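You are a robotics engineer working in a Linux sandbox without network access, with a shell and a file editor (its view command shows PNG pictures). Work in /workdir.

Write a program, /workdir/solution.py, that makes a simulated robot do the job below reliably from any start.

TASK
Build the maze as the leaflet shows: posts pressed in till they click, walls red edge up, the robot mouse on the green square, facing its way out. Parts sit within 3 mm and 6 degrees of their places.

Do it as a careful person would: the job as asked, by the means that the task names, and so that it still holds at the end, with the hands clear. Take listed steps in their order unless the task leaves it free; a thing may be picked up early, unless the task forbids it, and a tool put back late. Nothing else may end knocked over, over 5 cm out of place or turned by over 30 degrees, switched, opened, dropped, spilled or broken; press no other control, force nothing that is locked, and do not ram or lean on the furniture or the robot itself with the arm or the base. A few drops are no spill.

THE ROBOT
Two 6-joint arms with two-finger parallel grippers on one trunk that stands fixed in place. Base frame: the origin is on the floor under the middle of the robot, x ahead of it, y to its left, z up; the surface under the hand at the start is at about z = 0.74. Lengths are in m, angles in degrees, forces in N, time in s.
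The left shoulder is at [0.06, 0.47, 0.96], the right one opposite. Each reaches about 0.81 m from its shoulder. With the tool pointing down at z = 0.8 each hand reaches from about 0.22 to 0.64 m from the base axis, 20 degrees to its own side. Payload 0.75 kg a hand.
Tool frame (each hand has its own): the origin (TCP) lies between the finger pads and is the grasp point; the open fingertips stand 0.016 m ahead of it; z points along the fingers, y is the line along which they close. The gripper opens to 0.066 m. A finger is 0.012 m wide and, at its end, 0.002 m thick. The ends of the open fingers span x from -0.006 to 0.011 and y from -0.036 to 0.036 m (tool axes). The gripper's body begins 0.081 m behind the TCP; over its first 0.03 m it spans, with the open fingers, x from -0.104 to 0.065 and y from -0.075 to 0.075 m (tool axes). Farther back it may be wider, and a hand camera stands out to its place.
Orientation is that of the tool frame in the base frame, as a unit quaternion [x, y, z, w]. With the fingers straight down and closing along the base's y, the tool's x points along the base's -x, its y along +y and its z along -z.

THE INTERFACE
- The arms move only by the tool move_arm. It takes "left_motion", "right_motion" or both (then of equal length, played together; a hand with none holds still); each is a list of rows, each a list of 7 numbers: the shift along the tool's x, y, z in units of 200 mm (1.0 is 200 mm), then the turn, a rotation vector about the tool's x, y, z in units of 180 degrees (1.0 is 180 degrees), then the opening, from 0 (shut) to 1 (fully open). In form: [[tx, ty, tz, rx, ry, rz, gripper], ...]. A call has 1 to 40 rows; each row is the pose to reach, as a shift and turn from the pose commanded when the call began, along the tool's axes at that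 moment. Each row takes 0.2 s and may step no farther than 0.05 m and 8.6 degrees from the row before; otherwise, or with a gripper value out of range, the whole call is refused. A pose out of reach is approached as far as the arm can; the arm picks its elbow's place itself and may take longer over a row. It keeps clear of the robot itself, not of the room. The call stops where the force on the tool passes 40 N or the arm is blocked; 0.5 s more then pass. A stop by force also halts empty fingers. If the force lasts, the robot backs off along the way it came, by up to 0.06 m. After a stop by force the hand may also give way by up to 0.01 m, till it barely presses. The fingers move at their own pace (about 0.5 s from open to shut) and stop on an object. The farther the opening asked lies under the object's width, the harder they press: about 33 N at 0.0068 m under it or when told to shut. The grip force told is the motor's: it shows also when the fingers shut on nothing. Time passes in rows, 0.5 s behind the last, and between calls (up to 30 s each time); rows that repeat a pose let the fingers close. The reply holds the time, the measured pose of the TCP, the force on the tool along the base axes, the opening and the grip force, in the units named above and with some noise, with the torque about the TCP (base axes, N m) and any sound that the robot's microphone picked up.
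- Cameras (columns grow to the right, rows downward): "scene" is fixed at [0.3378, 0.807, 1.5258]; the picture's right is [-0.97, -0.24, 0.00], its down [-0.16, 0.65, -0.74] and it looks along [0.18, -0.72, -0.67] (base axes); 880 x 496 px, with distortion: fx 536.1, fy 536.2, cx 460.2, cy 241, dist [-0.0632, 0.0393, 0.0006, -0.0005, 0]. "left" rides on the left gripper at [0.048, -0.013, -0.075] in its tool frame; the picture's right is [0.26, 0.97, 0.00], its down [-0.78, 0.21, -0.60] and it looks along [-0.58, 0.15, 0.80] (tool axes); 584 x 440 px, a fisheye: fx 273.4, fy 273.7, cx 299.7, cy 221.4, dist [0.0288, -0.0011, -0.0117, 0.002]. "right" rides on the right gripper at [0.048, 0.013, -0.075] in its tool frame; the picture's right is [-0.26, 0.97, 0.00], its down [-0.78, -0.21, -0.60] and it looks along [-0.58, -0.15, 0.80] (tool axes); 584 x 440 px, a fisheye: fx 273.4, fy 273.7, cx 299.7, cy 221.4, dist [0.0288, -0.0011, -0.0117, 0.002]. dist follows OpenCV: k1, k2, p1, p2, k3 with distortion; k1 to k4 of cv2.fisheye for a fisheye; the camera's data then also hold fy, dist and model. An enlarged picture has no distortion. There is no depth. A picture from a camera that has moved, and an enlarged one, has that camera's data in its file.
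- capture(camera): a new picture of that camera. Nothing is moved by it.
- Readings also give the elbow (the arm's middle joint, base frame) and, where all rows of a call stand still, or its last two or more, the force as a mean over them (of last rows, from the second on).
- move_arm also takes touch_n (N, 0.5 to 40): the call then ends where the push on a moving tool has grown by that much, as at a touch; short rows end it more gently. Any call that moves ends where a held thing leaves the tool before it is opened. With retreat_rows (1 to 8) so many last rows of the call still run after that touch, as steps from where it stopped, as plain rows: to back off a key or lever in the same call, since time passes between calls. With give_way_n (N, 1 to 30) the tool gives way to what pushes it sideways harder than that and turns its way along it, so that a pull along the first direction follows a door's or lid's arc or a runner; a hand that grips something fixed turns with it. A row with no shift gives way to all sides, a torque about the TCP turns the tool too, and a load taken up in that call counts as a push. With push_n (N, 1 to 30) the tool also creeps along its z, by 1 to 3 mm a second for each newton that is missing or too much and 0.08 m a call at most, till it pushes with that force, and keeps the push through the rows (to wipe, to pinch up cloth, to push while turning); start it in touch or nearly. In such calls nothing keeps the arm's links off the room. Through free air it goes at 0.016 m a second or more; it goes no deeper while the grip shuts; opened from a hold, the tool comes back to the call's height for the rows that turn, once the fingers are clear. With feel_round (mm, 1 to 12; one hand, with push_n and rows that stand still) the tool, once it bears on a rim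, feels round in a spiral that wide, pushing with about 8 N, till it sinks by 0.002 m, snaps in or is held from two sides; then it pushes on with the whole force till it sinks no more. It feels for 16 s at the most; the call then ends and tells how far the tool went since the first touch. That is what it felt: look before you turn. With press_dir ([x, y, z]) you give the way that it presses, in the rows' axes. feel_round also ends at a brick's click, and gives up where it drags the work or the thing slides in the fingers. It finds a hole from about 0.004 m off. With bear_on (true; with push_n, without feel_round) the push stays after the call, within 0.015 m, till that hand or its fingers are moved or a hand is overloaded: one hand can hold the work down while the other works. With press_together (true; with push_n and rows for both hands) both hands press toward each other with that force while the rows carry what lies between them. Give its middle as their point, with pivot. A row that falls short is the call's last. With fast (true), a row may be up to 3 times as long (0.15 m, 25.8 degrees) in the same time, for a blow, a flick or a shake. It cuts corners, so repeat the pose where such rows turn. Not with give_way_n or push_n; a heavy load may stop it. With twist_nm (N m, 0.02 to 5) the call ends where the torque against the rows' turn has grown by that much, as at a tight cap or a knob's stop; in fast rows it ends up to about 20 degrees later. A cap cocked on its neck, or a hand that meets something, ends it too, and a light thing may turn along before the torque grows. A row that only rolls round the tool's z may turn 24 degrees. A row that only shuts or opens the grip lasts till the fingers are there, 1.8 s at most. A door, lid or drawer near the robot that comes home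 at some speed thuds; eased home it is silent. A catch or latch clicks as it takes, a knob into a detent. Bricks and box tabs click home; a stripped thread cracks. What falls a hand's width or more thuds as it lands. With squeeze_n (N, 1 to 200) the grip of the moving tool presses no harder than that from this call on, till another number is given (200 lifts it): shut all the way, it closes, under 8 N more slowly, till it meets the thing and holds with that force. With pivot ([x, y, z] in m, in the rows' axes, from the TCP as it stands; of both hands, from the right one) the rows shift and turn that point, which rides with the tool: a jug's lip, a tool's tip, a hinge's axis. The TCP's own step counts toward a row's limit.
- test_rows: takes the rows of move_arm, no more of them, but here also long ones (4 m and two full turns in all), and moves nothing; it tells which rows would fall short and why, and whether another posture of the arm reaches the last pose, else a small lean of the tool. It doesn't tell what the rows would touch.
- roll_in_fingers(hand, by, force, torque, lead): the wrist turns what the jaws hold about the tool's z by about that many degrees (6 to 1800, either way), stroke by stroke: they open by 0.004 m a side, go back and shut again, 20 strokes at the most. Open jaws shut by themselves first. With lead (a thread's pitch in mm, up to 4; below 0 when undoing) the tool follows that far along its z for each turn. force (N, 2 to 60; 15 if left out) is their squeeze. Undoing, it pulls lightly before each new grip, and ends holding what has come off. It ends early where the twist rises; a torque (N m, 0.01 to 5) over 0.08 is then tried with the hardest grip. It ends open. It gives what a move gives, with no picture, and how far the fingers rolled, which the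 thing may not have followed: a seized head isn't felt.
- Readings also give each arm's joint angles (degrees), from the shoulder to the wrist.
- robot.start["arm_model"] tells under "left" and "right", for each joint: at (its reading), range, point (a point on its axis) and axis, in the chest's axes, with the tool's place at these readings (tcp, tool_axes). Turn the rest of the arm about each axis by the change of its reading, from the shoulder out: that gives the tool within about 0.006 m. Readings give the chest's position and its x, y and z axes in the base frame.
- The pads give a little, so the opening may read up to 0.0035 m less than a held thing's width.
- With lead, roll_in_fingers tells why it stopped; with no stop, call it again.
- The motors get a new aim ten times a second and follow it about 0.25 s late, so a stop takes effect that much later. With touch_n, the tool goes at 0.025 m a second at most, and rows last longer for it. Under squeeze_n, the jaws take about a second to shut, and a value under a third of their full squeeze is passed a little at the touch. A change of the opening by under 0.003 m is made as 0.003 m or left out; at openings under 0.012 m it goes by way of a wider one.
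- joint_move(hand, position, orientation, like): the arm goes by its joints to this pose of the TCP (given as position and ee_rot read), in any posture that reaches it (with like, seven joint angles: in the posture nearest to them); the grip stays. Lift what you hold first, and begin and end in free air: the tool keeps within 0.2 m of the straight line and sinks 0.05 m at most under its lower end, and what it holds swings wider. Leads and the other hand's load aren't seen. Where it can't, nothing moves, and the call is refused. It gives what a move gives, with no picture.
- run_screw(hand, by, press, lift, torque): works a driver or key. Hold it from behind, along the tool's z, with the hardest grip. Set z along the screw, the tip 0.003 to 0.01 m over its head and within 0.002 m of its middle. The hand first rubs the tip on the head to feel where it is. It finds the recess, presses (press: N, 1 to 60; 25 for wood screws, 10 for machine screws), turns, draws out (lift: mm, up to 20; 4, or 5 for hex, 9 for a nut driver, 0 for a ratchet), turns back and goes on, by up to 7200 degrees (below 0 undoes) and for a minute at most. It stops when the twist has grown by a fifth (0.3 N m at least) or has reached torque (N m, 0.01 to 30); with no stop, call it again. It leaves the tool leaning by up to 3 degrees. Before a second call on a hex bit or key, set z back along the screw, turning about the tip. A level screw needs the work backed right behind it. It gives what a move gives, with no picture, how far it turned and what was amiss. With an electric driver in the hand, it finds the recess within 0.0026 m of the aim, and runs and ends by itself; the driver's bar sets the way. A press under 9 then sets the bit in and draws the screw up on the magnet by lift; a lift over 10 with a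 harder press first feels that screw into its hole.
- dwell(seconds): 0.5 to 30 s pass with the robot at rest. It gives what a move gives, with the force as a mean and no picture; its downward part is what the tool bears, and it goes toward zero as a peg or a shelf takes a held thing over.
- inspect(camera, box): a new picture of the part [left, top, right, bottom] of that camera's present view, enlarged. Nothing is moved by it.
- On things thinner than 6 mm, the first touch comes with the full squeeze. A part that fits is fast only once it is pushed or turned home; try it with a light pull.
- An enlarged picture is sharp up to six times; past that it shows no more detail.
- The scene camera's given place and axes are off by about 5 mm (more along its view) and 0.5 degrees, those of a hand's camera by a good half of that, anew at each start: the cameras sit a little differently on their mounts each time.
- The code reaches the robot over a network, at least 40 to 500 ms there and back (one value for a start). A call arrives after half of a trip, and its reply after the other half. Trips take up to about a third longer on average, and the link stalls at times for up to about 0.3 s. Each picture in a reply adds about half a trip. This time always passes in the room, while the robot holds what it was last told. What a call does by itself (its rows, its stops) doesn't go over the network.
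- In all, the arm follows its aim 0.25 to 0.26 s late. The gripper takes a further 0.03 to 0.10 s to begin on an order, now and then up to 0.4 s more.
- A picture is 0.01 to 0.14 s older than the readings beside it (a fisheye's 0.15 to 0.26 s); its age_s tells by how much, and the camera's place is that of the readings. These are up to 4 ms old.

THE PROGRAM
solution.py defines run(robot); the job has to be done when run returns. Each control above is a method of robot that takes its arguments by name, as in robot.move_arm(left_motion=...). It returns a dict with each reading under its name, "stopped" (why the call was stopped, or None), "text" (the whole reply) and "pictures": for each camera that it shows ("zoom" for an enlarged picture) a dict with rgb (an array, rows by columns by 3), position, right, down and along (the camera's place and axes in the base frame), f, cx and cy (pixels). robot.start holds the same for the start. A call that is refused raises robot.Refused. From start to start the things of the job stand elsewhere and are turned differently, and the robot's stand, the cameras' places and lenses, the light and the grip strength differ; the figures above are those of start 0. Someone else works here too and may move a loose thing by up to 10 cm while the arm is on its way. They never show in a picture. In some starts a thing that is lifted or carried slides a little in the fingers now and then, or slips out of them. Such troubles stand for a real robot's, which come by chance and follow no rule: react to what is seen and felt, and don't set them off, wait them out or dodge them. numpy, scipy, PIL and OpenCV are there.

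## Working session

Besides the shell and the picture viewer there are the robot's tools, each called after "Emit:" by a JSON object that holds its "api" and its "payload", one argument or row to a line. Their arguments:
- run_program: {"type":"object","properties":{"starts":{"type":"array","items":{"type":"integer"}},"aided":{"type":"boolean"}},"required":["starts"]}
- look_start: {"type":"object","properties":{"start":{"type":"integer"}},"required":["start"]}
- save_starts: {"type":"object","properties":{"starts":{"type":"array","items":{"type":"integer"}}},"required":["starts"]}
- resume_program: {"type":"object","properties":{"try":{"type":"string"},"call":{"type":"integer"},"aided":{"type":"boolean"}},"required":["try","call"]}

Start 0 reads:
clock: 0.0
left_position: [0.3135, 0.1637, 1.0602]
left_ee_rot: [0.001, 1.0, 0.008, -0.007]
left_force: [-0.3, 0.8, 0.1]
left_wrist_torque: [-0.01, 0.0, -0.03]
left_grip_width: 0.066
left_finger_force: 0.0
left_joint angles: [50.4, 8.2, 0.0, 79.6, 0.1, 93.4, 50.2]
left_elbow: [0.1248, 0.3921, 1.2478]
right_position: [0.3434, -0.0782, 1.0033]
right_ee_rot: [-0.003, 1.0, -0.01, -0.007]
right_force: [0.5, 0.3, -0.5]
right_wrist_torque: [0.0, 0.0, 0.01]
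right_grip_width: 0.066
right_finger_force: 0.2
right_joint angles: [54.1, 26.8, 0.0, 62.8, 0.0, 91.8, 53.8]
right_elbow: [0.17, -0.317, 1.2009]
chest position: [0.0001, -0.0001, 0.9601]
chest axes: [[1.0, 0.0, 0.0], [0.0, 1.0, 0.0], [0.0, 0.0, 1.0]]
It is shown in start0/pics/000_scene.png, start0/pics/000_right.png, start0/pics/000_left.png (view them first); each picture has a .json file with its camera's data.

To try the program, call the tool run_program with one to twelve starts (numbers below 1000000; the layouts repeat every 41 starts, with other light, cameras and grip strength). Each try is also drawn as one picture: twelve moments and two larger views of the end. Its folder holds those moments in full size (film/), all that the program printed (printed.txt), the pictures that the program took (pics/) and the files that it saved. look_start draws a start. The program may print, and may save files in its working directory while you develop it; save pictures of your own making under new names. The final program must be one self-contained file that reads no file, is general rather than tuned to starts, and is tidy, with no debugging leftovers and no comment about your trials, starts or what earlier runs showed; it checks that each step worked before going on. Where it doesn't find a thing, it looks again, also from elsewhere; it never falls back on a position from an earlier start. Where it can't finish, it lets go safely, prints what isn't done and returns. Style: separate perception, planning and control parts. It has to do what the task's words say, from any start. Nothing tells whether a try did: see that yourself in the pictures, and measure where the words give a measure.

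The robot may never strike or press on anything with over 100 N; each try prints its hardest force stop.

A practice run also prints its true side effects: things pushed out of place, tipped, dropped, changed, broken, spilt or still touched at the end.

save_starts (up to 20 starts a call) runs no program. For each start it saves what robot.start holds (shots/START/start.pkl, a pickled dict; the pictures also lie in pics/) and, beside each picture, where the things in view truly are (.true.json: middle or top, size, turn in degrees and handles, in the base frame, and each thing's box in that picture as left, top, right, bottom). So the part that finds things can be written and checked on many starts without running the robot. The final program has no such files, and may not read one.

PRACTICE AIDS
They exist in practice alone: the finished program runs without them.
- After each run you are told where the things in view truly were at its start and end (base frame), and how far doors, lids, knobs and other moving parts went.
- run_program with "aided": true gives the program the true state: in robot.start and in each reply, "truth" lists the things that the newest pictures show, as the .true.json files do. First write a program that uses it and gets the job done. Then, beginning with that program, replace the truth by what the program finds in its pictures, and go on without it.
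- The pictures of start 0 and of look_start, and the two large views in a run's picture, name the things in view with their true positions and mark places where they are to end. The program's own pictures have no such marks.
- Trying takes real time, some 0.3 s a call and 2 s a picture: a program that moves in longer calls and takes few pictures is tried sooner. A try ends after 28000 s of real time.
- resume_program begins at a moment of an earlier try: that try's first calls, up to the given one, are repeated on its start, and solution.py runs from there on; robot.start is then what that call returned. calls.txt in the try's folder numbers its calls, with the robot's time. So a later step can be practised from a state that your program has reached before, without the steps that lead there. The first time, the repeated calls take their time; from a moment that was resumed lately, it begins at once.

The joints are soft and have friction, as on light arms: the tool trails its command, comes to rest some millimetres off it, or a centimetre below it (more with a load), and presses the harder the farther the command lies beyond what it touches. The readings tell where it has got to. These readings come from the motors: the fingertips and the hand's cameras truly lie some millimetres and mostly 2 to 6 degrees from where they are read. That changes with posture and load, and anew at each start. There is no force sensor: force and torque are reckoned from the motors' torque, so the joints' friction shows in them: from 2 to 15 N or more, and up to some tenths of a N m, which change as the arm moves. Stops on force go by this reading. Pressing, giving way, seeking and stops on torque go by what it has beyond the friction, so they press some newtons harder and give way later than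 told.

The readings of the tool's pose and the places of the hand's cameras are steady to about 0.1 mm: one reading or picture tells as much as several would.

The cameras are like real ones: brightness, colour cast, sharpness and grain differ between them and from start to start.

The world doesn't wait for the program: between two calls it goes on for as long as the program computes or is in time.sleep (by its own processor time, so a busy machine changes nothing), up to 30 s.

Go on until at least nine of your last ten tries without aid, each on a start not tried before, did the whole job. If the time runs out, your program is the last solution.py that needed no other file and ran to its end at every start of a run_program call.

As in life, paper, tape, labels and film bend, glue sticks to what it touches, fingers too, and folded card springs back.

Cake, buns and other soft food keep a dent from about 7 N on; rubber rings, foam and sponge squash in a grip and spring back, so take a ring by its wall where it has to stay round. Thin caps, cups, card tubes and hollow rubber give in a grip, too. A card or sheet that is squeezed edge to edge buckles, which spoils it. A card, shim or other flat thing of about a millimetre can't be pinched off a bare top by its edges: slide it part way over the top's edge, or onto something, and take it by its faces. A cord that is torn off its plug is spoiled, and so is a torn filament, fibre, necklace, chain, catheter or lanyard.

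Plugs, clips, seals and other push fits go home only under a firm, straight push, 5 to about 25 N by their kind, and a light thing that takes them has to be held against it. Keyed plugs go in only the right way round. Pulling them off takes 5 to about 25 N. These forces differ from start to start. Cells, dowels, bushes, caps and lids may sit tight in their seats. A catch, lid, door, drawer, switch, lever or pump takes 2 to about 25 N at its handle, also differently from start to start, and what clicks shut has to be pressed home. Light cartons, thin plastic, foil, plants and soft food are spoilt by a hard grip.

```bash
cd /workdir; ls -laR . | head -50; cat start0/pics/*.json; nproc; free -g; python3 -V; pip list 2>/dev/null
```

```text
.:
total 16
drwxr-xr-x  4 agent agent 4096 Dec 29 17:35 .
drwxr-xr-x 22 root  root  4096 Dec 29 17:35 ..
drwxr-xr-x  2 agent agent 4096 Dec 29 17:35 pics
drwxr-xr-x  3 agent agent 4096 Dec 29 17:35 start0

./pics:
total 8
drwxr-xr-x 2 agent agent 4096 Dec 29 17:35 .
drwxr-xr-x 4 agent agent 4096 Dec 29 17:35 ..

./start0:
total 12
drwxr-xr-x 3 agent agent 4096 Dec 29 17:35 .
drwxr-xr-x 4 agent agent 4096 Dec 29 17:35 ..
drwxr-xr-x 2 agent agent 4096 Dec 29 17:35 pics

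./start0/pics:
total 1312
drwxr-xr-x 2 agent agent   4096 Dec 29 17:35 .
drwxr-xr-x 3 agent agent   4096 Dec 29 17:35 ..
-rw-r--r-- 1 agent agent    273 Jan  1  1970 000_left.json
-rw-r--r-- 1 agent agent 353743 Jan  1  1970 000_left.png
-rw-r--r-- 1 agent agent    276 Jan  1  1970 000_right.json
-rw-r--r-- 1 agent agent 321300 Jan  1  1970 000_right.png
-rw-r--r-- 1 agent agent    275 Jan  1  1970 000_scene.json
-rw-r--r-- 1 agent agent 639166 Jan  1  1970 000_scene.png
{"position": [0.2653, 0.1503, 1.1356], "right": [-0.2545, 0.9669, 0.0199], "down": [0.7848, 0.1945, 0.5883], "along": [0.565, 0.1653, -0.8083], "f": 273.4, "cx": 299.7, "cy": 221.4, "fy": 273.7, "dist": [0.0288, -0.0011, -0.0117, 0.002], "model": "fisheye", "age_s": 0.202}{"position": [0.2964, -0.0645, 1.0791], "right": [0.2507, 0.9678, -0.0215], "down": [0.785, -0.1903, 0.5895], "along": [0.5664, -0.1646, -0.8075], "f": 273.4, "cx": 299.7, "cy": 221.4, "fy": 273.7, "dist": [0.0288, -0.0011, -0.0117, 0.002], "model": "fisheye", "age_s": 0.193}{"position": [0.3378, 0.807, 1.5258], "right": [-0.9714, -0.2375, 0.0], "down": [-0.16, 0.6545, -0.7389], "along": [0.1755, -0.7178, -0.6738], "f": 536.1, "cx": 460.2, "cy": 241.0, "fy": 536.2, "dist": [-0.0632, 0.0393, 0.0006, -0.0005, 0], "model": "radial", "age_s": 0.091}2
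               total        used        free      shared  buff/cache   available
Mem:               3           0           3           0           0           3
Swap:              0           0           0
Python 3.13.15
```

View /workdir/start0/pics/000_scene.png

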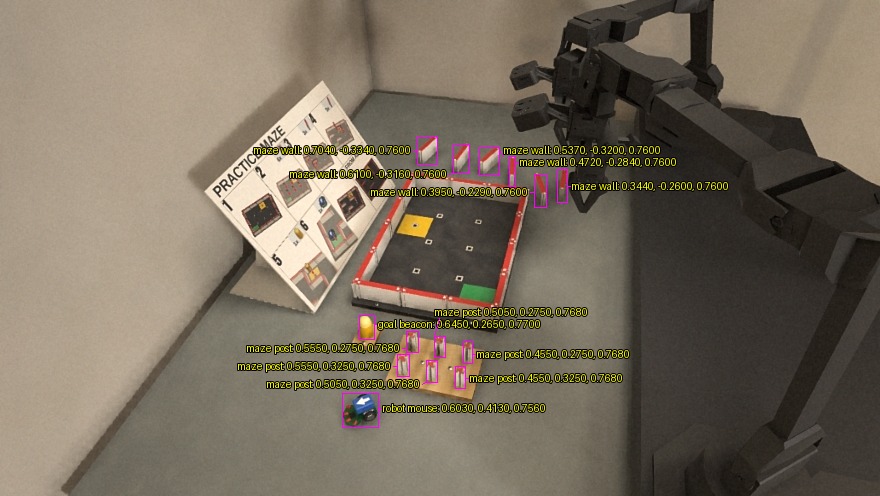

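View /workdir/start0/pics/000_right.png

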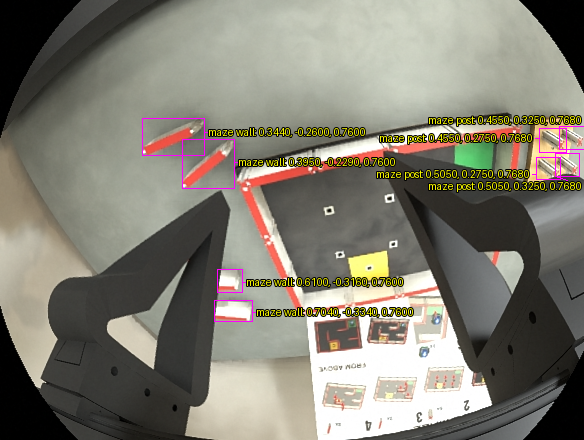

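View /workdir/start0/pics/000_left.png

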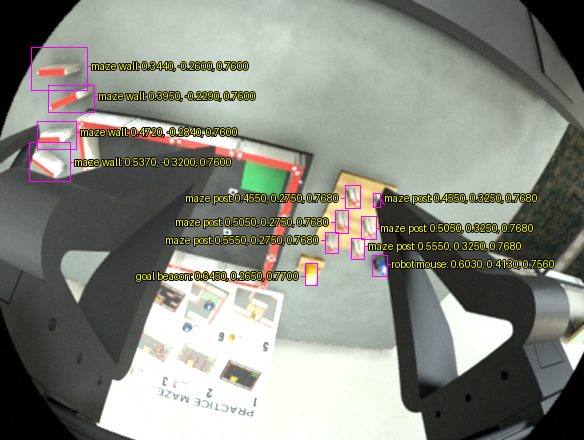

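Emit:
{"api": "save_starts", "payload": {
  "starts": [0,1,2,3,4,5,6,7,8,9,10,11,12,13,14,15,16,17,18,19]
}}

```text
shots/0: start.pkl, pics/000_scene.true.json, pics/000_right.true.json, pics/000_left.true.json
shots/1: start.pkl, pics/000_scene.true.json, pics/000_right.true.json, pics/000_left.true.json
shots/2: start.pkl, pics/000_scene.true.json, pics/000_right.true.json, pics/000_left.true.json
shots/3: start.pkl, pics/000_scene.true.json, pics/000_right.true.json, pics/000_left.true.json
shots/4: start.pkl, pics/000_scene.true.json, pics/000_right.true.json, pics/000_left.true.json
shots/5: start.pkl, pics/000_scene.true.json, pics/000_right.true.json, pics/000_left.true.json
shots/6: start.pkl, pics/000_scene.true.json, pics/000_right.true.json, pics/000_left.true.json
shots/7: start.pkl, pics/000_scene.true.json, pics/000_right.true.json, pics/000_left.true.json
shots/8: start.pkl, pics/000_scene.true.json, pics/000_right.true.json, pics/000_left.true.json
shots/9: start.pkl, pics/000_scene.true.json, pics/000_right.true.json, pics/000_left.true.json
shots/10: start.pkl, pics/000_scene.true.json, pics/000_right.true.json, pics/000_left.true.json
shots/11: start.pkl, pics/000_scene.true.json, pics/000_right.true.json, pics/000_left.true.json
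shots/12: start.pkl, pics/000_scene.true.json, pics/000_right.true.json, pics/000_left.true.json
shots/13: start.pkl, pics/000_scene.true.json, pics/000_right.true.json, pics/000_left.true.json
shots/14: start.pkl, pics/000_scene.true.json, pics/000_right.true.json, pics/000_left.true.json
shots/15: start.pkl, pics/000_scene.true.json, pics/000_right.true.json, pics/000_left.true.json
shots/16: start.pkl, pics/000_scene.true.json, pics/000_right.true.json, pics/000_left.true.json
shots/17: start.pkl, pics/000_scene.true.json, pics/000_right.true.json, pics/000_left.true.json
shots/18: start.pkl, pics/000_scene.true.json, pics/000_right.true.json, pics/000_left.true.json
shots/19: start.pkl, pics/000_scene.true.json, pics/000_right.true.json, pics/000_left.true.json
```

Emit:
{"api": "look_start", "payload": {
  "start": 1
}}

```text
clock: 0.0
left_position: [0.3579, 0.2164, 0.9937]
left_ee_rot: [0.001, 1.0, 0.007, -0.007]
left_force: [0.8, 0.4, 0.6]
left_wrist_torque: [-0.03, 0.02, -0.04]
left_grip_width: 0.066
left_finger_force: 0.1
left_joint angles: [40.4, 7.9, 0.0, 92.8, 0.0, 80.5, 40.2]
left_elbow: [0.136, 0.4049, 1.249]
right_position: [0.2776, -0.0771, 1.049]
right_ee_rot: [-0.003, 1.0, -0.009, -0.006]
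right_force: [0.4, 1.2, 0.2]
right_wrist_torque: [0.01, 0.01, -0.01]
right_grip_width: 0.066
right_finger_force: 0.1
right_joint angles: [60.9, 19.2, 0.0, 66.1, 0.2, 96.0, 60.5]
right_elbow: [0.135, -0.335, 1.2241]
chest position: [-0.0, -0.0001, 0.9601]
chest axes: [[1.0, 0.0, 0.0], [0.0, 1.0, 0.0], [0.0, 0.0, 1.0]]
pictures: runs/002_start1/pics/000_scene.png, runs/002_start1/pics/000_right.png, runs/002_start1/pics/000_left.png
```

```bash
cd /workdir; ls -R shots/0 runs; cat shots/0/pics/000_scene.true.json; python3 -c "
import pickle,numpy as np
d=pickle.load(open('shots/0/start.pkl','rb'))
def sh(d,i=0):
    for k,v in d.items():
        if isinstance(v,dict): print(' '*i,k); sh(v,i+2)
        elif isinstance(v,np.ndarray) and v.size>20: print(' '*i,k,v.shape)
        else: print(' '*i,k,repr(v))
sh(d)
import cv2,scipy;print(cv2.__version__,scipy.__version__,np.__version__)
"
```

```text
runs:
002_start1

runs/002_start1:
pics

runs/002_start1/pics:
000_left.json
000_left.png
000_right.json
000_right.png
000_scene.json
000_scene.png

shots/0:
pics
start.pkl

shots/0/pics:
000_left.json
000_left.png
000_left.true.json
000_right.json
000_right.png
000_right.true.json
000_scene.json
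000_scene.png
000_scene.true.json
{"time_s": 0.0, "things": [{"name": "maze wall", "centre": [0.344, -0.26, 0.76], "size": [0.082, 0.012, 0.04], "yaw": -89.0, "tilt": 0, "foot_top_z": [0.74, 0.78], "box": [557, 169, 567, 202]}, {"name": "maze wall", "centre": [0.395, -0.229, 0.76], "size": [0.082, 0.012, 0.04], "yaw": -70.0, "tilt": 0, "foot_top_z": [0.74, 0.78], "box": [534, 174, 546, 207]}, {"name": "maze wall", "centre": [0.472, -0.284, 0.76], "size": [0.082, 0.012, 0.04], "yaw": -82.0, "tilt": 0, "foot_top_z": [0.74, 0.78], "box": [509, 156, 515, 186]}, {"name": "maze wall", "centre": [0.537, -0.32, 0.76], "size": [0.082, 0.012, 0.04], "yaw": -111.0, "tilt": 0, "foot_top_z": [0.74, 0.78], "box": [479, 147, 499, 175]}, {"name": "maze wall", "centre": [0.61, -0.316, 0.76], "size": [0.082, 0.012, 0.04], "yaw": -99.0, "tilt": 0, "foot_top_z": [0.74, 0.78], "box": [453, 144, 469, 173]}, {"name": "maze wall", "centre": [0.704, -0.334, 0.76], "size": [0.082, 0.012, 0.04], "yaw": -105.0, "tilt": 0, "foot_top_z": [0.74, 0.78], "box": [417, 136, 437, 164]}, {"name": "goal beacon", "centre": [0.645, 0.265, 0.77], "size": [0.024, 0.024, 0.055], "yaw": 90.0, "tilt": 0, "foot_top_z": [0.743, 0.798], "box": [359, 315, 374, 339]}, {"name": "robot mouse", "centre": [0.603, 0.413, 0.756], "size": [0.041, 0.053, 0.032], "yaw": -50.0, "tilt": 0, "foot_top_z": [0.74, 0.772], "box": [342, 393, 378, 427]}, {"name": "maze post", "centre": [0.455, 0.325, 0.768], "size": [0.014, 0.014, 0.049], "yaw": -90.0, "tilt": 0, "foot_top_z": [0.743, 0.792], "box": [455, 366, 465, 388]}, {"name": "maze post", "centre": [0.505, 0.325, 0.768], "size": [0.014, 0.014, 0.049], "yaw": -90.0, "tilt": 0, "foot_top_z": [0.743, 0.792], "box": [426, 360, 437, 382]}, {"name": "maze post", "centre": [0.555, 0.325, 0.768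], "size": [0.014, 0.014, 0.049], "yaw": -90.0, "tilt": 0, "foot_top_z": [0.743, 0.792], "box": [397, 354, 409, 376]}, {"name": "maze post", "centre": [0.455, 0.275, 0.768], "size": [0.014, 0.014, 0.049], "yaw": -90.0, "tilt": 0, "foot_top_z": [0.743, 0.792], "box": [463, 341, 472, 363]}, {"name": "maze post", "centre": [0.505, 0.275, 0.768], "size": [0.014, 0.014, 0.049], "yaw": -90.0, "tilt": 0, "foot_top_z": [0.743, 0.792], "box": [434, 336, 445, 357]}, {"name": "maze post", "centre": [0.555, 0.275, 0.768], "size": [0.014, 0.014, 0.049], "yaw": -90.0, "tilt": 0, "foot_top_z": [0.743, 0.792], "box": [406, 331, 418, 352]}]} stopped None
 text 'clock: 0.0\nleft_position: [0.3135, 0.1637, 1.0602]\nleft_ee_rot: [0.001, 1.0, 0.008, -0.007]\nleft_force: [-0.3, 0.8, 0.1]\nleft_wrist_torque: [-0.01, 0.0, -0.03]\nleft_grip_width: 0.066\nleft_finger_force: 0.0\nleft_joint angles: [50.4, 8.2, 0.0, 79.6, 0.1, 93.4, 50.2]\nleft_elbow: [0.1248, 0.3921, 1.2478]\nright_position: [0.3434, -0.0782, 1.0033]\nright_ee_rot: [-0.003, 1.0, -0.01, -0.007]\nright_force: [0.5, 0.3, -0.5]\nright_wrist_torque: [0.0, 0.0, 0.01]\nright_grip_width: 0.066\nright_finger_force: 0.2\nright_joint angles: [54.1, 26.8, 0.0, 62.8, 0.0, 91.8, 53.8]\nright_elbow: [0.17, -0.317, 1.2009]\nchest position: [0.0001, -0.0001, 0.9601]\nchest axes: [[1.0, 0.0, 0.0], [0.0, 1.0, 0.0], [0.0, 0.0, 1.0]]'
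 clock 0.0
 left_position [0.3135, 0.1637, 1.0602]
 left_ee_rot [0.001, 1.0, 0.008, -0.007]
 left_force [-0.3, 0.8, 0.1]
 left_wrist_torque [-0.01, 0.0, -0.03]
 left_grip_width 0.066
 left_finger_force 0.0
 left_joint angles [50.4, 8.2, 0.0, 79.6, 0.1, 93.4, 50.2]
 left_elbow [0.1248, 0.3921, 1.2478]
 right_position [0.3434, -0.0782, 1.0033]
 right_ee_rot [-0.003, 1.0, -0.01, -0.007]
 right_force [0.5, 0.3, -0.5]
 right_wrist_torque [0.0, 0.0, 0.01]
 right_grip_width 0.066
 right_finger_force 0.2
 right_joint angles [54.1, 26.8, 0.0, 62.8, 0.0, 91.8, 53.8]
 right_elbow [0.17, -0.317, 1.2009]
 chest position [0.0001, -0.0001, 0.9601]
 chest axes [[1.0, 0.0, 0.0], [0.0, 1.0, 0.0], [0.0, 0.0, 1.0]]
 pictures
   scene
     position array([0.3378, 0.807 , 1.5258])
     right array([-0.9714, -0.2375,  0.    ])
     down array([-0.16  ,  0.6545, -0.7389])
     along array([ 0.1755, -0.7178, -0.6738])
     f 536.1
     cx 460.2
     cy 241.0
     fy 536.2
     dist array([-0.0632,  0.0393,  0.0006, -0.0005,  0.    ])
     model 'radial'
     age_s 0.091
     rgb (496, 880, 3)
   right
     position array([ 0.2964, -0.0645,  1.0791])
     right array([ 0.2507,  0.9678, -0.0215])
     down array([ 0.785 , -0.1903,  0.5895])
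     along array([ 0.5664, -0.1646, -0.8075])
     f 273.4
     cx 299.7
     cy 221.4
     fy 273.7
     dist array([ 0.0288, -0.0011, -0.0117,  0.002 ])
     model 'fisheye'
     age_s 0.193
     rgb (440, 584, 3)
   left
     position array([0.2653, 0.1503, 1.1356])
     right array([-0.2545,  0.9669,  0.0199])
     down array([0.7848, 0.1945, 0.5883])
     along array([ 0.565 ,  0.1653, -0.8083])
     f 273.4
     cx 299.7
     cy 221.4
     fy 273.7
     dist array([ 0.0288, -0.0011, -0.0117,  0.002 ])
     model 'fisheye'
     age_s 0.202
     rgb (440, 584, 3)
 arm_model
   left
     at [50.35, 8.24, 0.0, 79.59, 0.08, 93.39, 50.24]
     range [[-175.0, 175.0], [-104.0, 70.0], [0.0, 0.0], [2.0, 178.0], [-175.0, 175.0], [-105.0, 126.0], [-175.0, 175.0]]
     point [[0.06, 0.47, -0.048], [0.06, 0.47, 0.0], [0.06, 0.47, 0.0], [0.125, 0.3915, 0.2884], [0.2526, 0.2376, 0.296], [0.3163, 0.1607, 0.2998], [0.3148, 0.1623, 0.195]]
     axis [[0.0, 0.0, -1.0], [0.77, 0.6381, 0.0], [0.0, 0.0, 0.0], [0.77, 0.6381, 0.0], [-0.6376, 0.7694, -0.0379], [0.77, 0.638, -0.0014], [0.0146, -0.0154, 0.9998]]
     slides [False, False, False, False, False, False, False]
     tcp [0.3135, 0.1638, 0.1001]
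     tool_axes [[-0.9999, 0.0012, 0.0138], [0.0014, 0.9999, 0.0154], [-0.0138, 0.0154, -0.9998]]
   right
     at [54.15, 26.79, 0.0, 62.84, -0.03, 91.76, 53.79]
     range [[-175.0, 175.0], [-104.0, 70.0], [0.0, 0.0], [2.0, 178.0], [-175.0, 175.0], [-105.0, 126.0], [-175.0, 175.0]]
     point [[0.06, -0.47, -0.0481], [0.06, -0.47, 0.0], [0.06, -0.47, 0.0], [0.1703, -0.3173, 0.241], [0.2875, -0.1552, 0.2422], [0.346, -0.0742, 0.2429], [0.3446, -0.0763, 0.1382]]
     axis [[0.0, 0.0, 1.0], [-0.8105, 0.5857, 0.0], [0.0, 0.0, 0.0], [-0.8105, 0.5857, 0.0], [0.5857, 0.8105, 0.0064], [-0.8105, 0.5857, -0.0005], [-0.0138, -0.02, -0.9997]]
     slides [False, False, False, False, False, False, False]
     tcp [0.3434, -0.0782, 0.0432]
     tool_axes [[-0.9999, -0.0053, 0.0131], [-0.0055, 0.9998, -0.0199], [-0.013, -0.02, -0.9997]]
4.12.0 1.16.1 2.3.5
```

View /workdir/runs/002_start1/pics/000_scene.png

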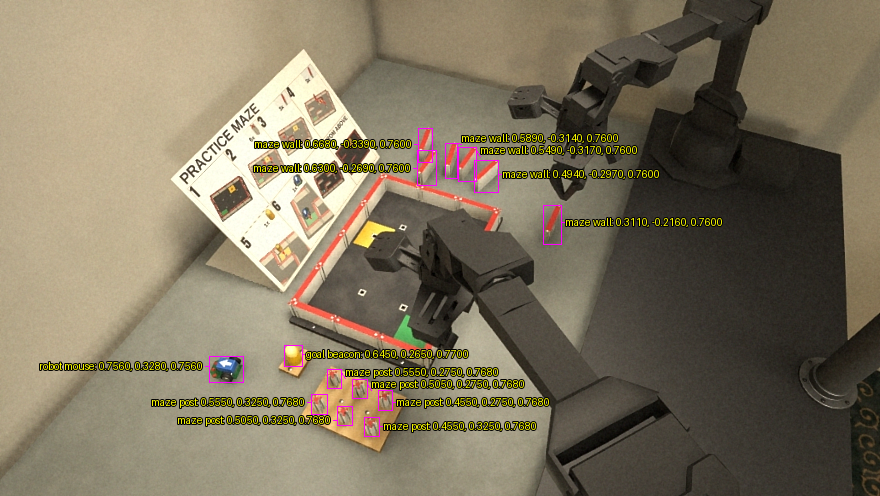

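```bash
cd /workdir; mkdir -p dev; cat > dev/mont.py <<'E'
import cv2,numpy as np,json,sys
ims=[cv2.imread(f'shots/{i}/pics/000_scene.png')[30:480,100:700] for i in range(20)]
for k in range(0,20,9):
    s=ims[k:k+9]
    while len(s)<9: s.append(np.zeros_like(ims[0]))
    cv2.imwrite(f'pics/m{k}.png',np.vstack([np.hstack(s[j:j+3]) for j in (0,3,6)]))
for i in range(20):
    t=json.load(open(f'shots/{i}/pics/000_scene.true.json'))['things']
    print(i,json.load(open(f'shots/{i}/pics/000_scene.json'))['position'])
    for n in sorted(set(x['name'] for x in t)):
        print('  ',n,[(x['centre'][0],x['centre'][1],x['yaw']) for x in t if x['name']==n], set((x['centre'][2],x['tilt'],tuple(x['size'])) for x in t if x['name']==n))
E
python3 dev/mont.py
```

```text
0 [0.3378, 0.807, 1.5258]
   goal beacon [(0.645, 0.265, 90.0)] {(0.77, 0, (0.024, 0.024, 0.055))}
   maze post [(0.455, 0.325, -90.0), (0.505, 0.325, -90.0), (0.555, 0.325, -90.0), (0.455, 0.275, -90.0), (0.505, 0.275, -90.0), (0.555, 0.275, -90.0)] {(0.768, 0, (0.014, 0.014, 0.049))}
   maze wall [(0.344, -0.26, -89.0), (0.395, -0.229, -70.0), (0.472, -0.284, -82.0), (0.537, -0.32, -111.0), (0.61, -0.316, -99.0), (0.704, -0.334, -105.0)] {(0.76, 0, (0.082, 0.012, 0.04))}
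   robot mouse [(0.603, 0.413, -50.0)] {(0.756, 0, (0.041, 0.053, 0.032))}
1 [0.1977, 0.5667, 1.6593]
   goal beacon [(0.645, 0.265, 90.0)] {(0.77, 0, (0.024, 0.024, 0.055))}
   maze post [(0.455, 0.325, -90.0), (0.505, 0.325, -90.0), (0.555, 0.325, -90.0), (0.455, 0.275, -90.0), (0.505, 0.275, -90.0), (0.555, 0.275, -90.0)] {(0.768, 0, (0.014, 0.014, 0.049))}
   maze wall [(0.311, -0.216, -91.0), (0.494, -0.297, -106.0), (0.549, -0.317, -94.0), (0.589, -0.314, -80.0), (0.63, -0.269, -91.0), (0.668, -0.339, -79.0)] {(0.76, 0, (0.082, 0.012, 0.04))}
   robot mouse [(0.756, 0.328, -78.0)] {(0.756, 0, (0.041, 0.053, 0.032))}
2 [-0.0107, 0.9445, 2.2723]
   goal beacon [(0.645, 0.265, 90.0)] {(0.77, 0, (0.024, 0.024, 0.055))}
   maze post [(0.455, 0.325, -90.0), (0.505, 0.325, -90.0), (0.555, 0.325, -90.0), (0.455, 0.275, -90.0), (0.505, 0.275, -90.0), (0.555, 0.275, -90.0)] {(0.768, 0, (0.014, 0.014, 0.049))}
   maze wall [(0.354, -0.282, -108.0), (0.367, -0.184, -71.0), (0.541, -0.272, -82.0), (0.598, -0.297, -96.0), (0.649, -0.286, -90.0), (0.686, -0.32, -88.0)] {(0.76, 0, (0.082, 0.012, 0.04))}
   robot mouse [(0.743, 0.363, -64.0)] {(0.756, 0, (0.041, 0.053, 0.032))}
3 [-0.094, 0.9673, 2.1823]
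   goal beacon [(0.645, 0.265, 90.0)] {(0.77, 0, (0.024, 0.024, 0.055))}
   maze post [(0.455, 0.325, -90.0), (0.505, 0.325, -90.0), (0.555, 0.325, -90.0), (0.455, 0.275, -90.0), (0.505, 0.275, -90.0), (0.555, 0.275, -90.0)] {(0.768, 0, (0.014, 0.014, 0.049))}
   maze wall [(0.409, -0.309, -123.0), (0.377, -0.2, -66.0), (0.493, -0.262, -73.0), (0.554, -0.338, -123.0), (0.76, -0.287, -107.0), (0.647, -0.291, -88.0)] {(0.76, 0, (0.082, 0.012, 0.04))}
   robot mouse [(0.716, 0.357, -88.0)] {(0.756, 0, (0.041, 0.053, 0.032))}
4 [-0.4029, 1.1509, 1.9663]
   goal beacon [(0.645, 0.265, 90.0)] {(0.77, 0, (0.024, 0.024, 0.055))}
   maze post [(0.455, 0.325, -90.0), (0.505, 0.325, -90.0), (0.555, 0.325, -90.0), (0.455, 0.275, -90.0), (0.505, 0.275, -90.0), (0.555, 0.275, -90.0)] {(0.768, 0, (0.014, 0.014, 0.049))}
   maze wall [(0.334, -0.236, -69.0), (0.473, -0.325, -71.0), (0.422, -0.268, -102.0), (0.565, -0.279, -120.0), (0.634, -0.335, -75.0), (0.713, -0.316, -94.0)] {(0.76, 0, (0.082, 0.012, 0.04))}
   robot mouse [(0.541, 0.415, -87.0)] {(0.756, 0, (0.041, 0.053, 0.032))}
5 [0.0071, 0.9388, 2.2432]
   goal beacon [(0.645, 0.265, 90.0)] {(0.77, 0, (0.024, 0.024, 0.055))}
   maze post [(0.455, 0.325, -90.0), (0.505, 0.325, -90.0), (0.555, 0.325, -90.0), (0.455, 0.275, -90.0), (0.505, 0.275, -90.0), (0.555, 0.275, -90.0)] {(0.768, 0, (0.014, 0.014, 0.049))}
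   maze wall [(0.34, -0.266, -101.0), (0.452, -0.272, -78.0), (0.544, -0.289, -78.0), (0.493, -0.338, -84.0), (0.601, -0.277, -122.0), (0.754, -0.232, -116.0)] {(0.76, 0, (0.082, 0.012, 0.04))}
   robot mouse [(0.635, 0.354, -54.0)] {(0.756, 0, (0.041, 0.053, 0.032))}
6 [0.1073, 0.5146, 1.6832]
   goal beacon [(0.645, 0.265, 90.0)] {(0.77, 0, (0.024, 0.024, 0.055))}
   maze post [(0.455, 0.325, -90.0), (0.505, 0.325, -90.0), (0.555, 0.325, -90.0), (0.455, 0.275, -90.0), (0.505, 0.275, -90.0), (0.555, 0.275, -90.0)] {(0.768, 0, (0.014, 0.014, 0.049))}
   maze wall [(0.354, -0.186, -112.0), (0.443, -0.275, -69.0), (0.51, -0.263, -61.0), (0.57, -0.292, -80.0), (0.731, -0.244, -120.0), (0.69, -0.343, -71.0)] {(0.76, 0, (0.082, 0.012, 0.04))}
   robot mouse [(0.644, 0.385, -103.0)] {(0.756, 0, (0.041, 0.053, 0.032))}
7 [0.1978, 0.6903, 1.4176]
   goal beacon [(0.645, 0.265, 90.0)] {(0.77, 0, (0.024, 0.024, 0.055))}
   maze post [(0.455, 0.325, -90.0), (0.505, 0.325, -90.0), (0.555, 0.325, -90.0), (0.455, 0.275, -90.0), (0.505, 0.275, -90.0), (0.555, 0.275, -90.0)] {(0.768, 0, (0.014, 0.014, 0.049))}
   maze wall [(0.337, -0.291, -88.0), (0.407, -0.26, -99.0), (0.524, -0.338, -69.0), (0.579, -0.342, -106.0), (0.647, -0.278, -94.0), (0.685, -0.262, -83.0)] {(0.76, 0, (0.082, 0.012, 0.04))}
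   robot mouse [(0.731, 0.247, -38.0)] {(0.756, 0, (0.041, 0.053, 0.032))}
8 [0.1641, 0.5033, 1.6414]
   goal beacon [(0.645, 0.265, 90.0)] {(0.77, 0, (0.024, 0.024, 0.055))}
   maze post [(0.455, 0.325, -90.0), (0.505, 0.325, -90.0), (0.555, 0.325, -90.0), (0.455, 0.275, -90.0), (0.505, 0.275, -90.0), (0.555, 0.275, -90.0)] {(0.768, 0, (0.014, 0.014, 0.049))}
   maze wall [(0.365, -0.281, -92.0), (0.46, -0.328, -78.0), (0.513, -0.263, -87.0), (0.578, -0.29, -84.0), (0.631, -0.293, -89.0), (0.687, -0.301, -97.0)] {(0.76, 0, (0.082, 0.012, 0.04))}
   robot mouse [(0.749, 0.308, -46.0)] {(0.756, 0, (0.041, 0.053, 0.032))}
9 [-0.1291, 0.8403, 1.7043]
   goal beacon [(0.645, 0.265, 90.0)] {(0.77, 0, (0.024, 0.024, 0.055))}
   maze post [(0.455, 0.325, -90.0), (0.505, 0.325, -90.0), (0.555, 0.325, -90.0), (0.455, 0.275, -90.0), (0.505, 0.275, -90.0), (0.555, 0.275, -90.0)] {(0.768, 0, (0.014, 0.014, 0.049))}
   maze wall [(0.355, -0.191, -109.0), (0.47, -0.272, -127.0), (0.524, -0.301, -85.0), (0.59, -0.265, -78.0), (0.629, -0.322, -92.0), (0.667, -0.353, -88.0)] {(0.76, 0, (0.082, 0.012, 0.04))}
   robot mouse [(0.723, 0.325, -83.0)] {(0.756, 0, (0.041, 0.053, 0.032))}
10 [0.0447, 0.789, 1.8364]
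   goal beacon [(0.645, 0.265, 90.0)] {(0.77, 0, (0.024, 0.024, 0.055))}
   maze post [(0.455, 0.325, -90.0), (0.505, 0.325, -90.0), (0.555, 0.325, -90.0), (0.455, 0.275, -90.0), (0.505, 0.275, -90.0), (0.555, 0.275, -90.0)] {(0.768, 0, (0.014, 0.014, 0.049))}
   maze wall [(0.4, -0.308, -112.0), (0.464, -0.343, -73.0), (0.533, -0.335, -82.0), (0.6, -0.311, -91.0), (0.636, -0.265, -101.0), (0.729, -0.27, -115.0)] {(0.76, 0, (0.082, 0.012, 0.04))}
   robot mouse [(0.673, 0.364, -52.0)] {(0.756, 0, (0.041, 0.053, 0.032))}
11 [0.2197, -0.4753, 1.7002]
   goal beacon [(0.645, 0.265, 90.0)] {(0.77, 0, (0.024, 0.024, 0.055))}
   maze post [(0.455, 0.325, -90.0), (0.505, 0.325, -90.0), (0.555, 0.325, -90.0), (0.455, 0.275, -90.0), (0.505, 0.275, -90.0), (0.555, 0.275, -90.0)] {(0.768, 0, (0.014, 0.014, 0.049))}
   maze wall [(0.353, -0.238, -60.0), (0.452, -0.314, -94.0), (0.521, -0.262, -121.0), (0.581, -0.28, -73.0), (0.647, -0.333, -84.0), (0.684, -0.272, -95.0)] {(0.76, 0, (0.082, 0.012, 0.04))}
   robot mouse [(0.606, 0.406, -98.0)] {(0.756, 0, (0.041, 0.053, 0.032))}
12 [0.1283, -0.4425, 1.63]
   goal beacon [(0.645, 0.265, 90.0)] {(0.77, 0, (0.024, 0.024, 0.055))}
   maze post [(0.455, 0.325, -90.0), (0.505, 0.325, -90.0), (0.555, 0.325, -90.0), (0.455, 0.275, -90.0), (0.505, 0.275, -90.0), (0.555, 0.275, -90.0)] {(0.768, 0, (0.014, 0.014, 0.049))}
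   maze wall [(0.423, -0.308, -58.0), (0.481, -0.28, -82.0), (0.538, -0.308, -85.0), (0.581, -0.272, -86.0), (0.629, -0.285, -109.0), (0.689, -0.317, -90.0)] {(0.76, 0, (0.082, 0.012, 0.04))}
   robot mouse [(0.765, 0.298, -63.0)] {(0.756, 0, (0.041, 0.053, 0.032))}
13 [-0.4081, 1.4853, 2.2421]
   goal beacon [(0.645, 0.265, 90.0)] {(0.77, 0, (0.024, 0.024, 0.055))}
   maze post [(0.455, 0.325, -90.0), (0.505, 0.325, -90.0), (0.555, 0.325, -90.0), (0.455, 0.275, -90.0), (0.505, 0.275, -90.0), (0.555, 0.275, -90.0)] {(0.768, 0, (0.014, 0.014, 0.049))}
   maze wall [(0.378, -0.312, -110.0), (0.443, -0.263, -106.0), (0.544, -0.285, -77.0), (0.595, -0.343, -89.0), (0.642, -0.323, -99.0), (0.749, -0.227, -97.0)] {(0.76, 0, (0.082, 0.012, 0.04))}
   robot mouse [(0.689, 0.342, -79.0)] {(0.756, 0, (0.041, 0.053, 0.032))}
14 [-0.7152, 1.2643, 2.2187]
   goal beacon [(0.645, 0.265, 90.0)] {(0.77, 0, (0.024, 0.024, 0.055))}
   maze post [(0.455, 0.325, -90.0), (0.505, 0.325, -90.0), (0.555, 0.325, -90.0), (0.455, 0.275, -90.0), (0.505, 0.275, -90.0), (0.555, 0.275, -90.0)] {(0.768, 0, (0.014, 0.014, 0.049))}
   maze wall [(0.389, -0.177, -71.0), (0.401, -0.297, -66.0), (0.538, -0.324, -67.0), (0.583, -0.285, -91.0), (0.635, -0.295, -96.0), (0.726, -0.324, -106.0)] {(0.76, 0, (0.082, 0.012, 0.04))}
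   robot mouse [(0.769, 0.262, -69.0)] {(0.756, 0, (0.041, 0.053, 0.032))}
15 [0.1689, 0.7145, 1.406]
   goal beacon [(0.645, 0.265, 90.0)] {(0.77, 0, (0.024, 0.024, 0.055))}
   maze post [(0.455, 0.325, -90.0), (0.505, 0.325, -90.0), (0.555, 0.325, -90.0), (0.455, 0.275, -90.0), (0.505, 0.275, -90.0), (0.555, 0.275, -90.0)] {(0.768, 0, (0.014, 0.014, 0.049))}
   maze wall [(0.344, -0.178, -68.0), (0.421, -0.316, -83.0), (0.495, -0.331, -109.0), (0.588, -0.346, -99.0), (0.637, -0.306, -86.0), (0.719, -0.321, -86.0)] {(0.76, 0, (0.082, 0.012, 0.04))}
   robot mouse [(0.768, 0.273, -62.0)] {(0.756, 0, (0.041, 0.053, 0.032))}
16 [0.1634, 0.5239, 1.6671]
   goal beacon [(0.645, 0.265, 90.0)] {(0.77, 0, (0.024, 0.024, 0.055))}
   maze post [(0.455, 0.325, -90.0), (0.505, 0.325, -90.0), (0.555, 0.325, -90.0), (0.455, 0.275, -90.0), (0.505, 0.275, -90.0), (0.555, 0.275, -90.0)] {(0.768, 0, (0.014, 0.014, 0.049))}
   maze wall [(0.37, -0.181, -77.0), (0.476, -0.264, -76.0), (0.537, -0.285, -100.0), (0.594, -0.27, -97.0), (0.634, -0.26, -86.0), (0.725, -0.281, -94.0)] {(0.76, 0, (0.082, 0.012, 0.04))}
   robot mouse [(0.767, 0.357, -95.0)] {(0.756, 0, (0.041, 0.053, 0.032))}
17 [-0.0601, 1.0516, 2.1233]
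   goal beacon [(0.645, 0.265, 90.0)] {(0.77, 0, (0.024, 0.024, 0.055))}
   maze post [(0.455, 0.325, -90.0), (0.505, 0.325, -90.0), (0.555, 0.325, -90.0), (0.455, 0.275, -90.0), (0.505, 0.275, -90.0), (0.555, 0.275, -90.0)] {(0.768, 0, (0.014, 0.014, 0.049))}
   maze wall [(0.338, -0.288, -102.0), (0.395, -0.231, -81.0), (0.49, -0.299, -73.0), (0.573, -0.333, -64.0), (0.733, -0.202, -103.0), (0.653, -0.292, -91.0)] {(0.76, 0, (0.082, 0.012, 0.04))}
   robot mouse [(0.66, 0.33, -92.0)] {(0.756, 0, (0.041, 0.053, 0.032))}
18 [0.157, 0.7704, 1.9088]
   goal beacon [(0.645, 0.265, 90.0)] {(0.77, 0, (0.024, 0.024, 0.055))}
   maze post [(0.455, 0.325, -90.0), (0.505, 0.325, -90.0), (0.555, 0.325, -90.0), (0.455, 0.275, -90.0), (0.505, 0.275, -90.0), (0.555, 0.275, -90.0)] {(0.768, 0, (0.014, 0.014, 0.049))}
   maze wall [(0.42, -0.285, -64.0), (0.478, -0.304, -79.0), (0.545, -0.316, -95.0), (0.6, -0.318, -94.0), (0.64, -0.26, -95.0), (0.727, -0.256, -95.0)] {(0.76, 0, (0.082, 0.012, 0.04))}
   robot mouse [(0.651, 0.392, -64.0)] {(0.756, 0, (0.041, 0.053, 0.032))}
19 [-0.204, 1.0324, 2.0226]
   goal beacon [(0.645, 0.265, 90.0)] {(0.77, 0, (0.024, 0.024, 0.055))}
   maze post [(0.455, 0.325, -90.0), (0.505, 0.325, -90.0), (0.555, 0.325, -90.0), (0.455, 0.275, -90.0), (0.505, 0.275, -90.0), (0.555, 0.275, -90.0)] {(0.768, 0, (0.014, 0.014, 0.049))}
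   maze wall [(0.407, -0.276, -107.0), (0.499, -0.313, -99.0), (0.549, -0.269, -97.0), (0.59, -0.323, -93.0), (0.637, -0.343, -79.0), (0.685, -0.268, -94.0)] {(0.76, 0, (0.082, 0.012, 0.04))}
   robot mouse [(0.731, 0.302, -70.0)] {(0.756, 0, (0.041, 0.053, 0.032))}
```

View /workdir/pics/m0.png

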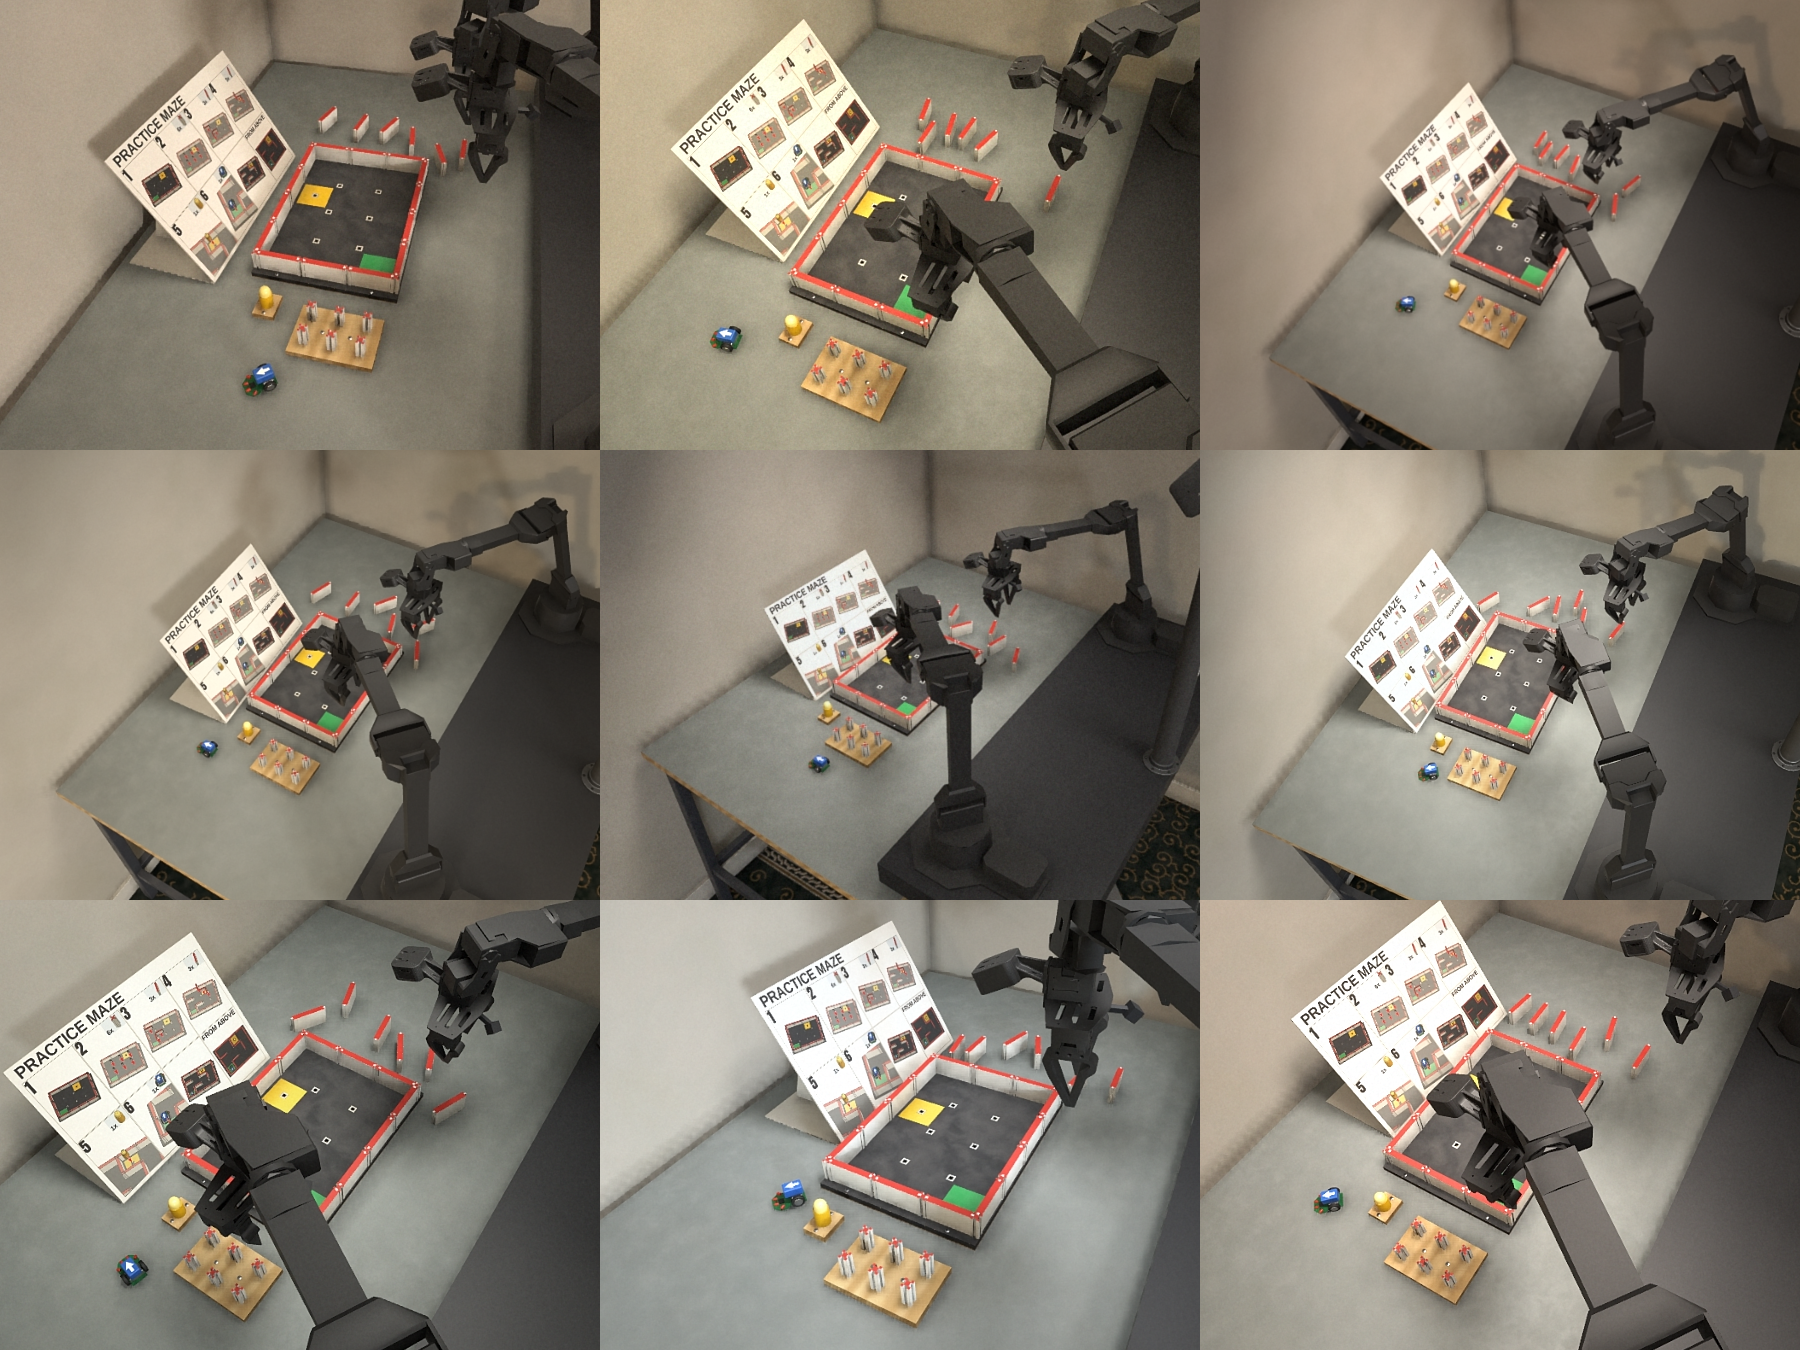

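```bash
cd /workdir; cat > solution.py <<'E'
import numpy as np, cv2
def run(robot):
    print([m for m in dir(robot) if not m.startswith('_')])
    print(robot.start.keys())
    for cam,box in [('scene',[200,70,400,320]),('scene',[340,170,540,330]),('scene',[330,300,500,440]),('right',[300,300,500,440]),('right',[300,305,400,375]),('left',[110,270,300,430])]:
        r=robot.inspect(camera=cam,box=box)
        print(r['text'])
        print({k:(v if k!='rgb' else v.shape) for k,v in r['pictures']['zoom'].items()}, r['pictures'].keys())
E
```

```text
(no output)
```

Emit:
{"api": "run_program", "payload": {
  "starts": [0],
  "aided": true
}}

```text
start 0: the program ran to its end; ended at 1 s after 6 calls; force stops 0; side effects: none; picture: runs/003_start0/film.png
truly, at the start (base frame, m): maze wall middle [0.344, -0.26, 0.76], turned -89.0 degrees; maze wall middle [0.395, -0.229, 0.76], turned -70.0 degrees; maze wall middle [0.472, -0.284, 0.76], turned -82.0 degrees; maze wall middle [0.537, -0.32, 0.76], turned -111.0 degrees; maze wall middle [0.61, -0.316, 0.76], turned -99.0 degrees; maze wall middle [0.704, -0.334, 0.76], turned -105.0 degrees; goal beacon middle [0.645, 0.265, 0.77], turned 90.0 degrees; robot mouse middle [0.603, 0.413, 0.756], turned -50.0 degrees; maze post middle [0.455, 0.325, 0.768], turned -90.0 degrees; maze post middle [0.505, 0.325, 0.768], turned -90.0 degrees; maze post middle [0.555, 0.325, 0.768], turned -90.0 degrees; maze post middle [0.455, 0.275, 0.768], turned -90.0 degrees; maze post middle [0.505, 0.275, 0.768], turned -90.0 degrees; maze post middle [0.555, 0.275, 0.768], turned -90.0 degrees
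truly, at the end (base frame, m): maze wall middle [0.344, -0.26, 0.76], turned -89.0 degrees; maze wall middle [0.395, -0.229, 0.76], turned -70.0 degrees; maze wall middle [0.472, -0.284, 0.76], turned -82.0 degrees; maze wall middle [0.537, -0.32, 0.76], turned -111.0 degrees; maze wall middle [0.61, -0.316, 0.76], turned -99.0 degrees; maze wall middle [0.704, -0.334, 0.76], turned -105.0 degrees; goal beacon middle [0.645, 0.265, 0.77], turned 90.0 degrees; robot mouse middle [0.603, 0.413, 0.756], turned -50.0 degrees; maze post middle [0.455, 0.325, 0.768], turned -90.0 degrees; maze post middle [0.505, 0.325, 0.768], turned -90.0 degrees; maze post middle [0.555, 0.325, 0.768], turned -90.0 degrees; maze post middle [0.455, 0.275, 0.768], turned -90.0 degrees; maze post middle [0.505, 0.275, 0.768], turned -90.0 degrees; maze post middle [0.555, 0.275, 0.768], turned -90.0 degrees
['Refused', 'start']
dict_keys(['stopped', 'text', 'clock', 'left_position', 'left_ee_rot', 'left_force', 'left_wrist_torque', 'left_grip_width', 'left_finger_force', 'left_joint angles', 'left_elbow', 'right_position', 'right_ee_rot', 'right_force', 'right_wrist_torque', 'right_grip_width', 'right_finger_force', 'right_joint angles', 'right_elbow', 'chest position', 'chest axes', 'truth', 'pictures', 'arm_model'])
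1.96 times; it has an f, cx and cy of its own
{'position': array([0.3378, 0.807 , 1.5258]), 'right': array([-0.9714, -0.2375,  0.    ]), 'down': array([-0.16  ,  0.6545, -0.7389]), 'along': array([ 0.1755, -0.7178, -0.6738]), 'f': 1049.7, 'cx': 757.9, 'cy': 340.7, 'age_s': 0.085, 'rgb': (497, 880, 3)} dict_keys(['zoom'])
3.10 times; it has an f, cx and cy of its own
{'position': array([0.3378, 0.807 , 1.5258]), 'right': array([-0.9714, -0.2375,  0.    ]), 'down': array([-0.16  ,  0.6545, -0.7389]), 'along': array([ 0.1755, -0.7178, -0.6738]), 'f': 1659.8, 'cx': 502.9, 'cy': 220.6, 'age_s': 0.062, 'rgb': (497, 880, 3)} dict_keys(['zoom'])
3.51 times; it has an f, cx and cy of its own
{'position': array([0.3378, 0.807 , 1.5258]), 'right': array([-0.9714, -0.2375,  0.    ]), 'down': array([-0.16  ,  0.6545, -0.7389]), 'along': array([ 0.1755, -0.7178, -0.6738]), 'f': 1879.1, 'cx': 600.1, 'cy': -207.1, 'age_s': 0.085, 'rgb': (497, 880, 3)} dict_keys(['zoom'])
1.75 times; it has an f, cx and cy of its own
{'position': array([ 0.2963, -0.0646,  1.0791]), 'right': array([ 0.2507,  0.9678, -0.0225]), 'down': array([ 0.7854, -0.1897,  0.5891]), 'along': array([ 0.5659, -0.1653, -0.8078]), 'f': 478.7, 'cx': -0.6, 'cy': -97.2, 'age_s': 0.164, 'rgb': (584, 584, 3)} dict_keys(['zoom'])
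5.01 times; it has an f, cx and cy of its own
{'position': array([ 0.2963, -0.0646,  1.0791]), 'right': array([ 0.2507,  0.9678, -0.0227]), 'down': array([ 0.7855, -0.1897,  0.5891]), 'along': array([ 0.5658, -0.1655, -0.8078]), 'f': 1370.6, 'cx': -1.5, 'cy': -371.4, 'age_s': 0.164, 'rgb': (584, 584, 3)} dict_keys(['zoom'])
1.98 times; it has an f, cx and cy of its own
{'position': array([0.2651, 0.1505, 1.1357]), 'right': array([-0.2545,  0.9668,  0.0217]), 'down': array([0.7856, 0.1936, 0.5877]), 'along': array([ 0.564 ,  0.1666, -0.8087]), 'f': 541.1, 'cx': 583.1, 'cy': -77.0, 'age_s': 0.197, 'rgb': (584, 584, 3)} dict_keys(['zoom'])
```

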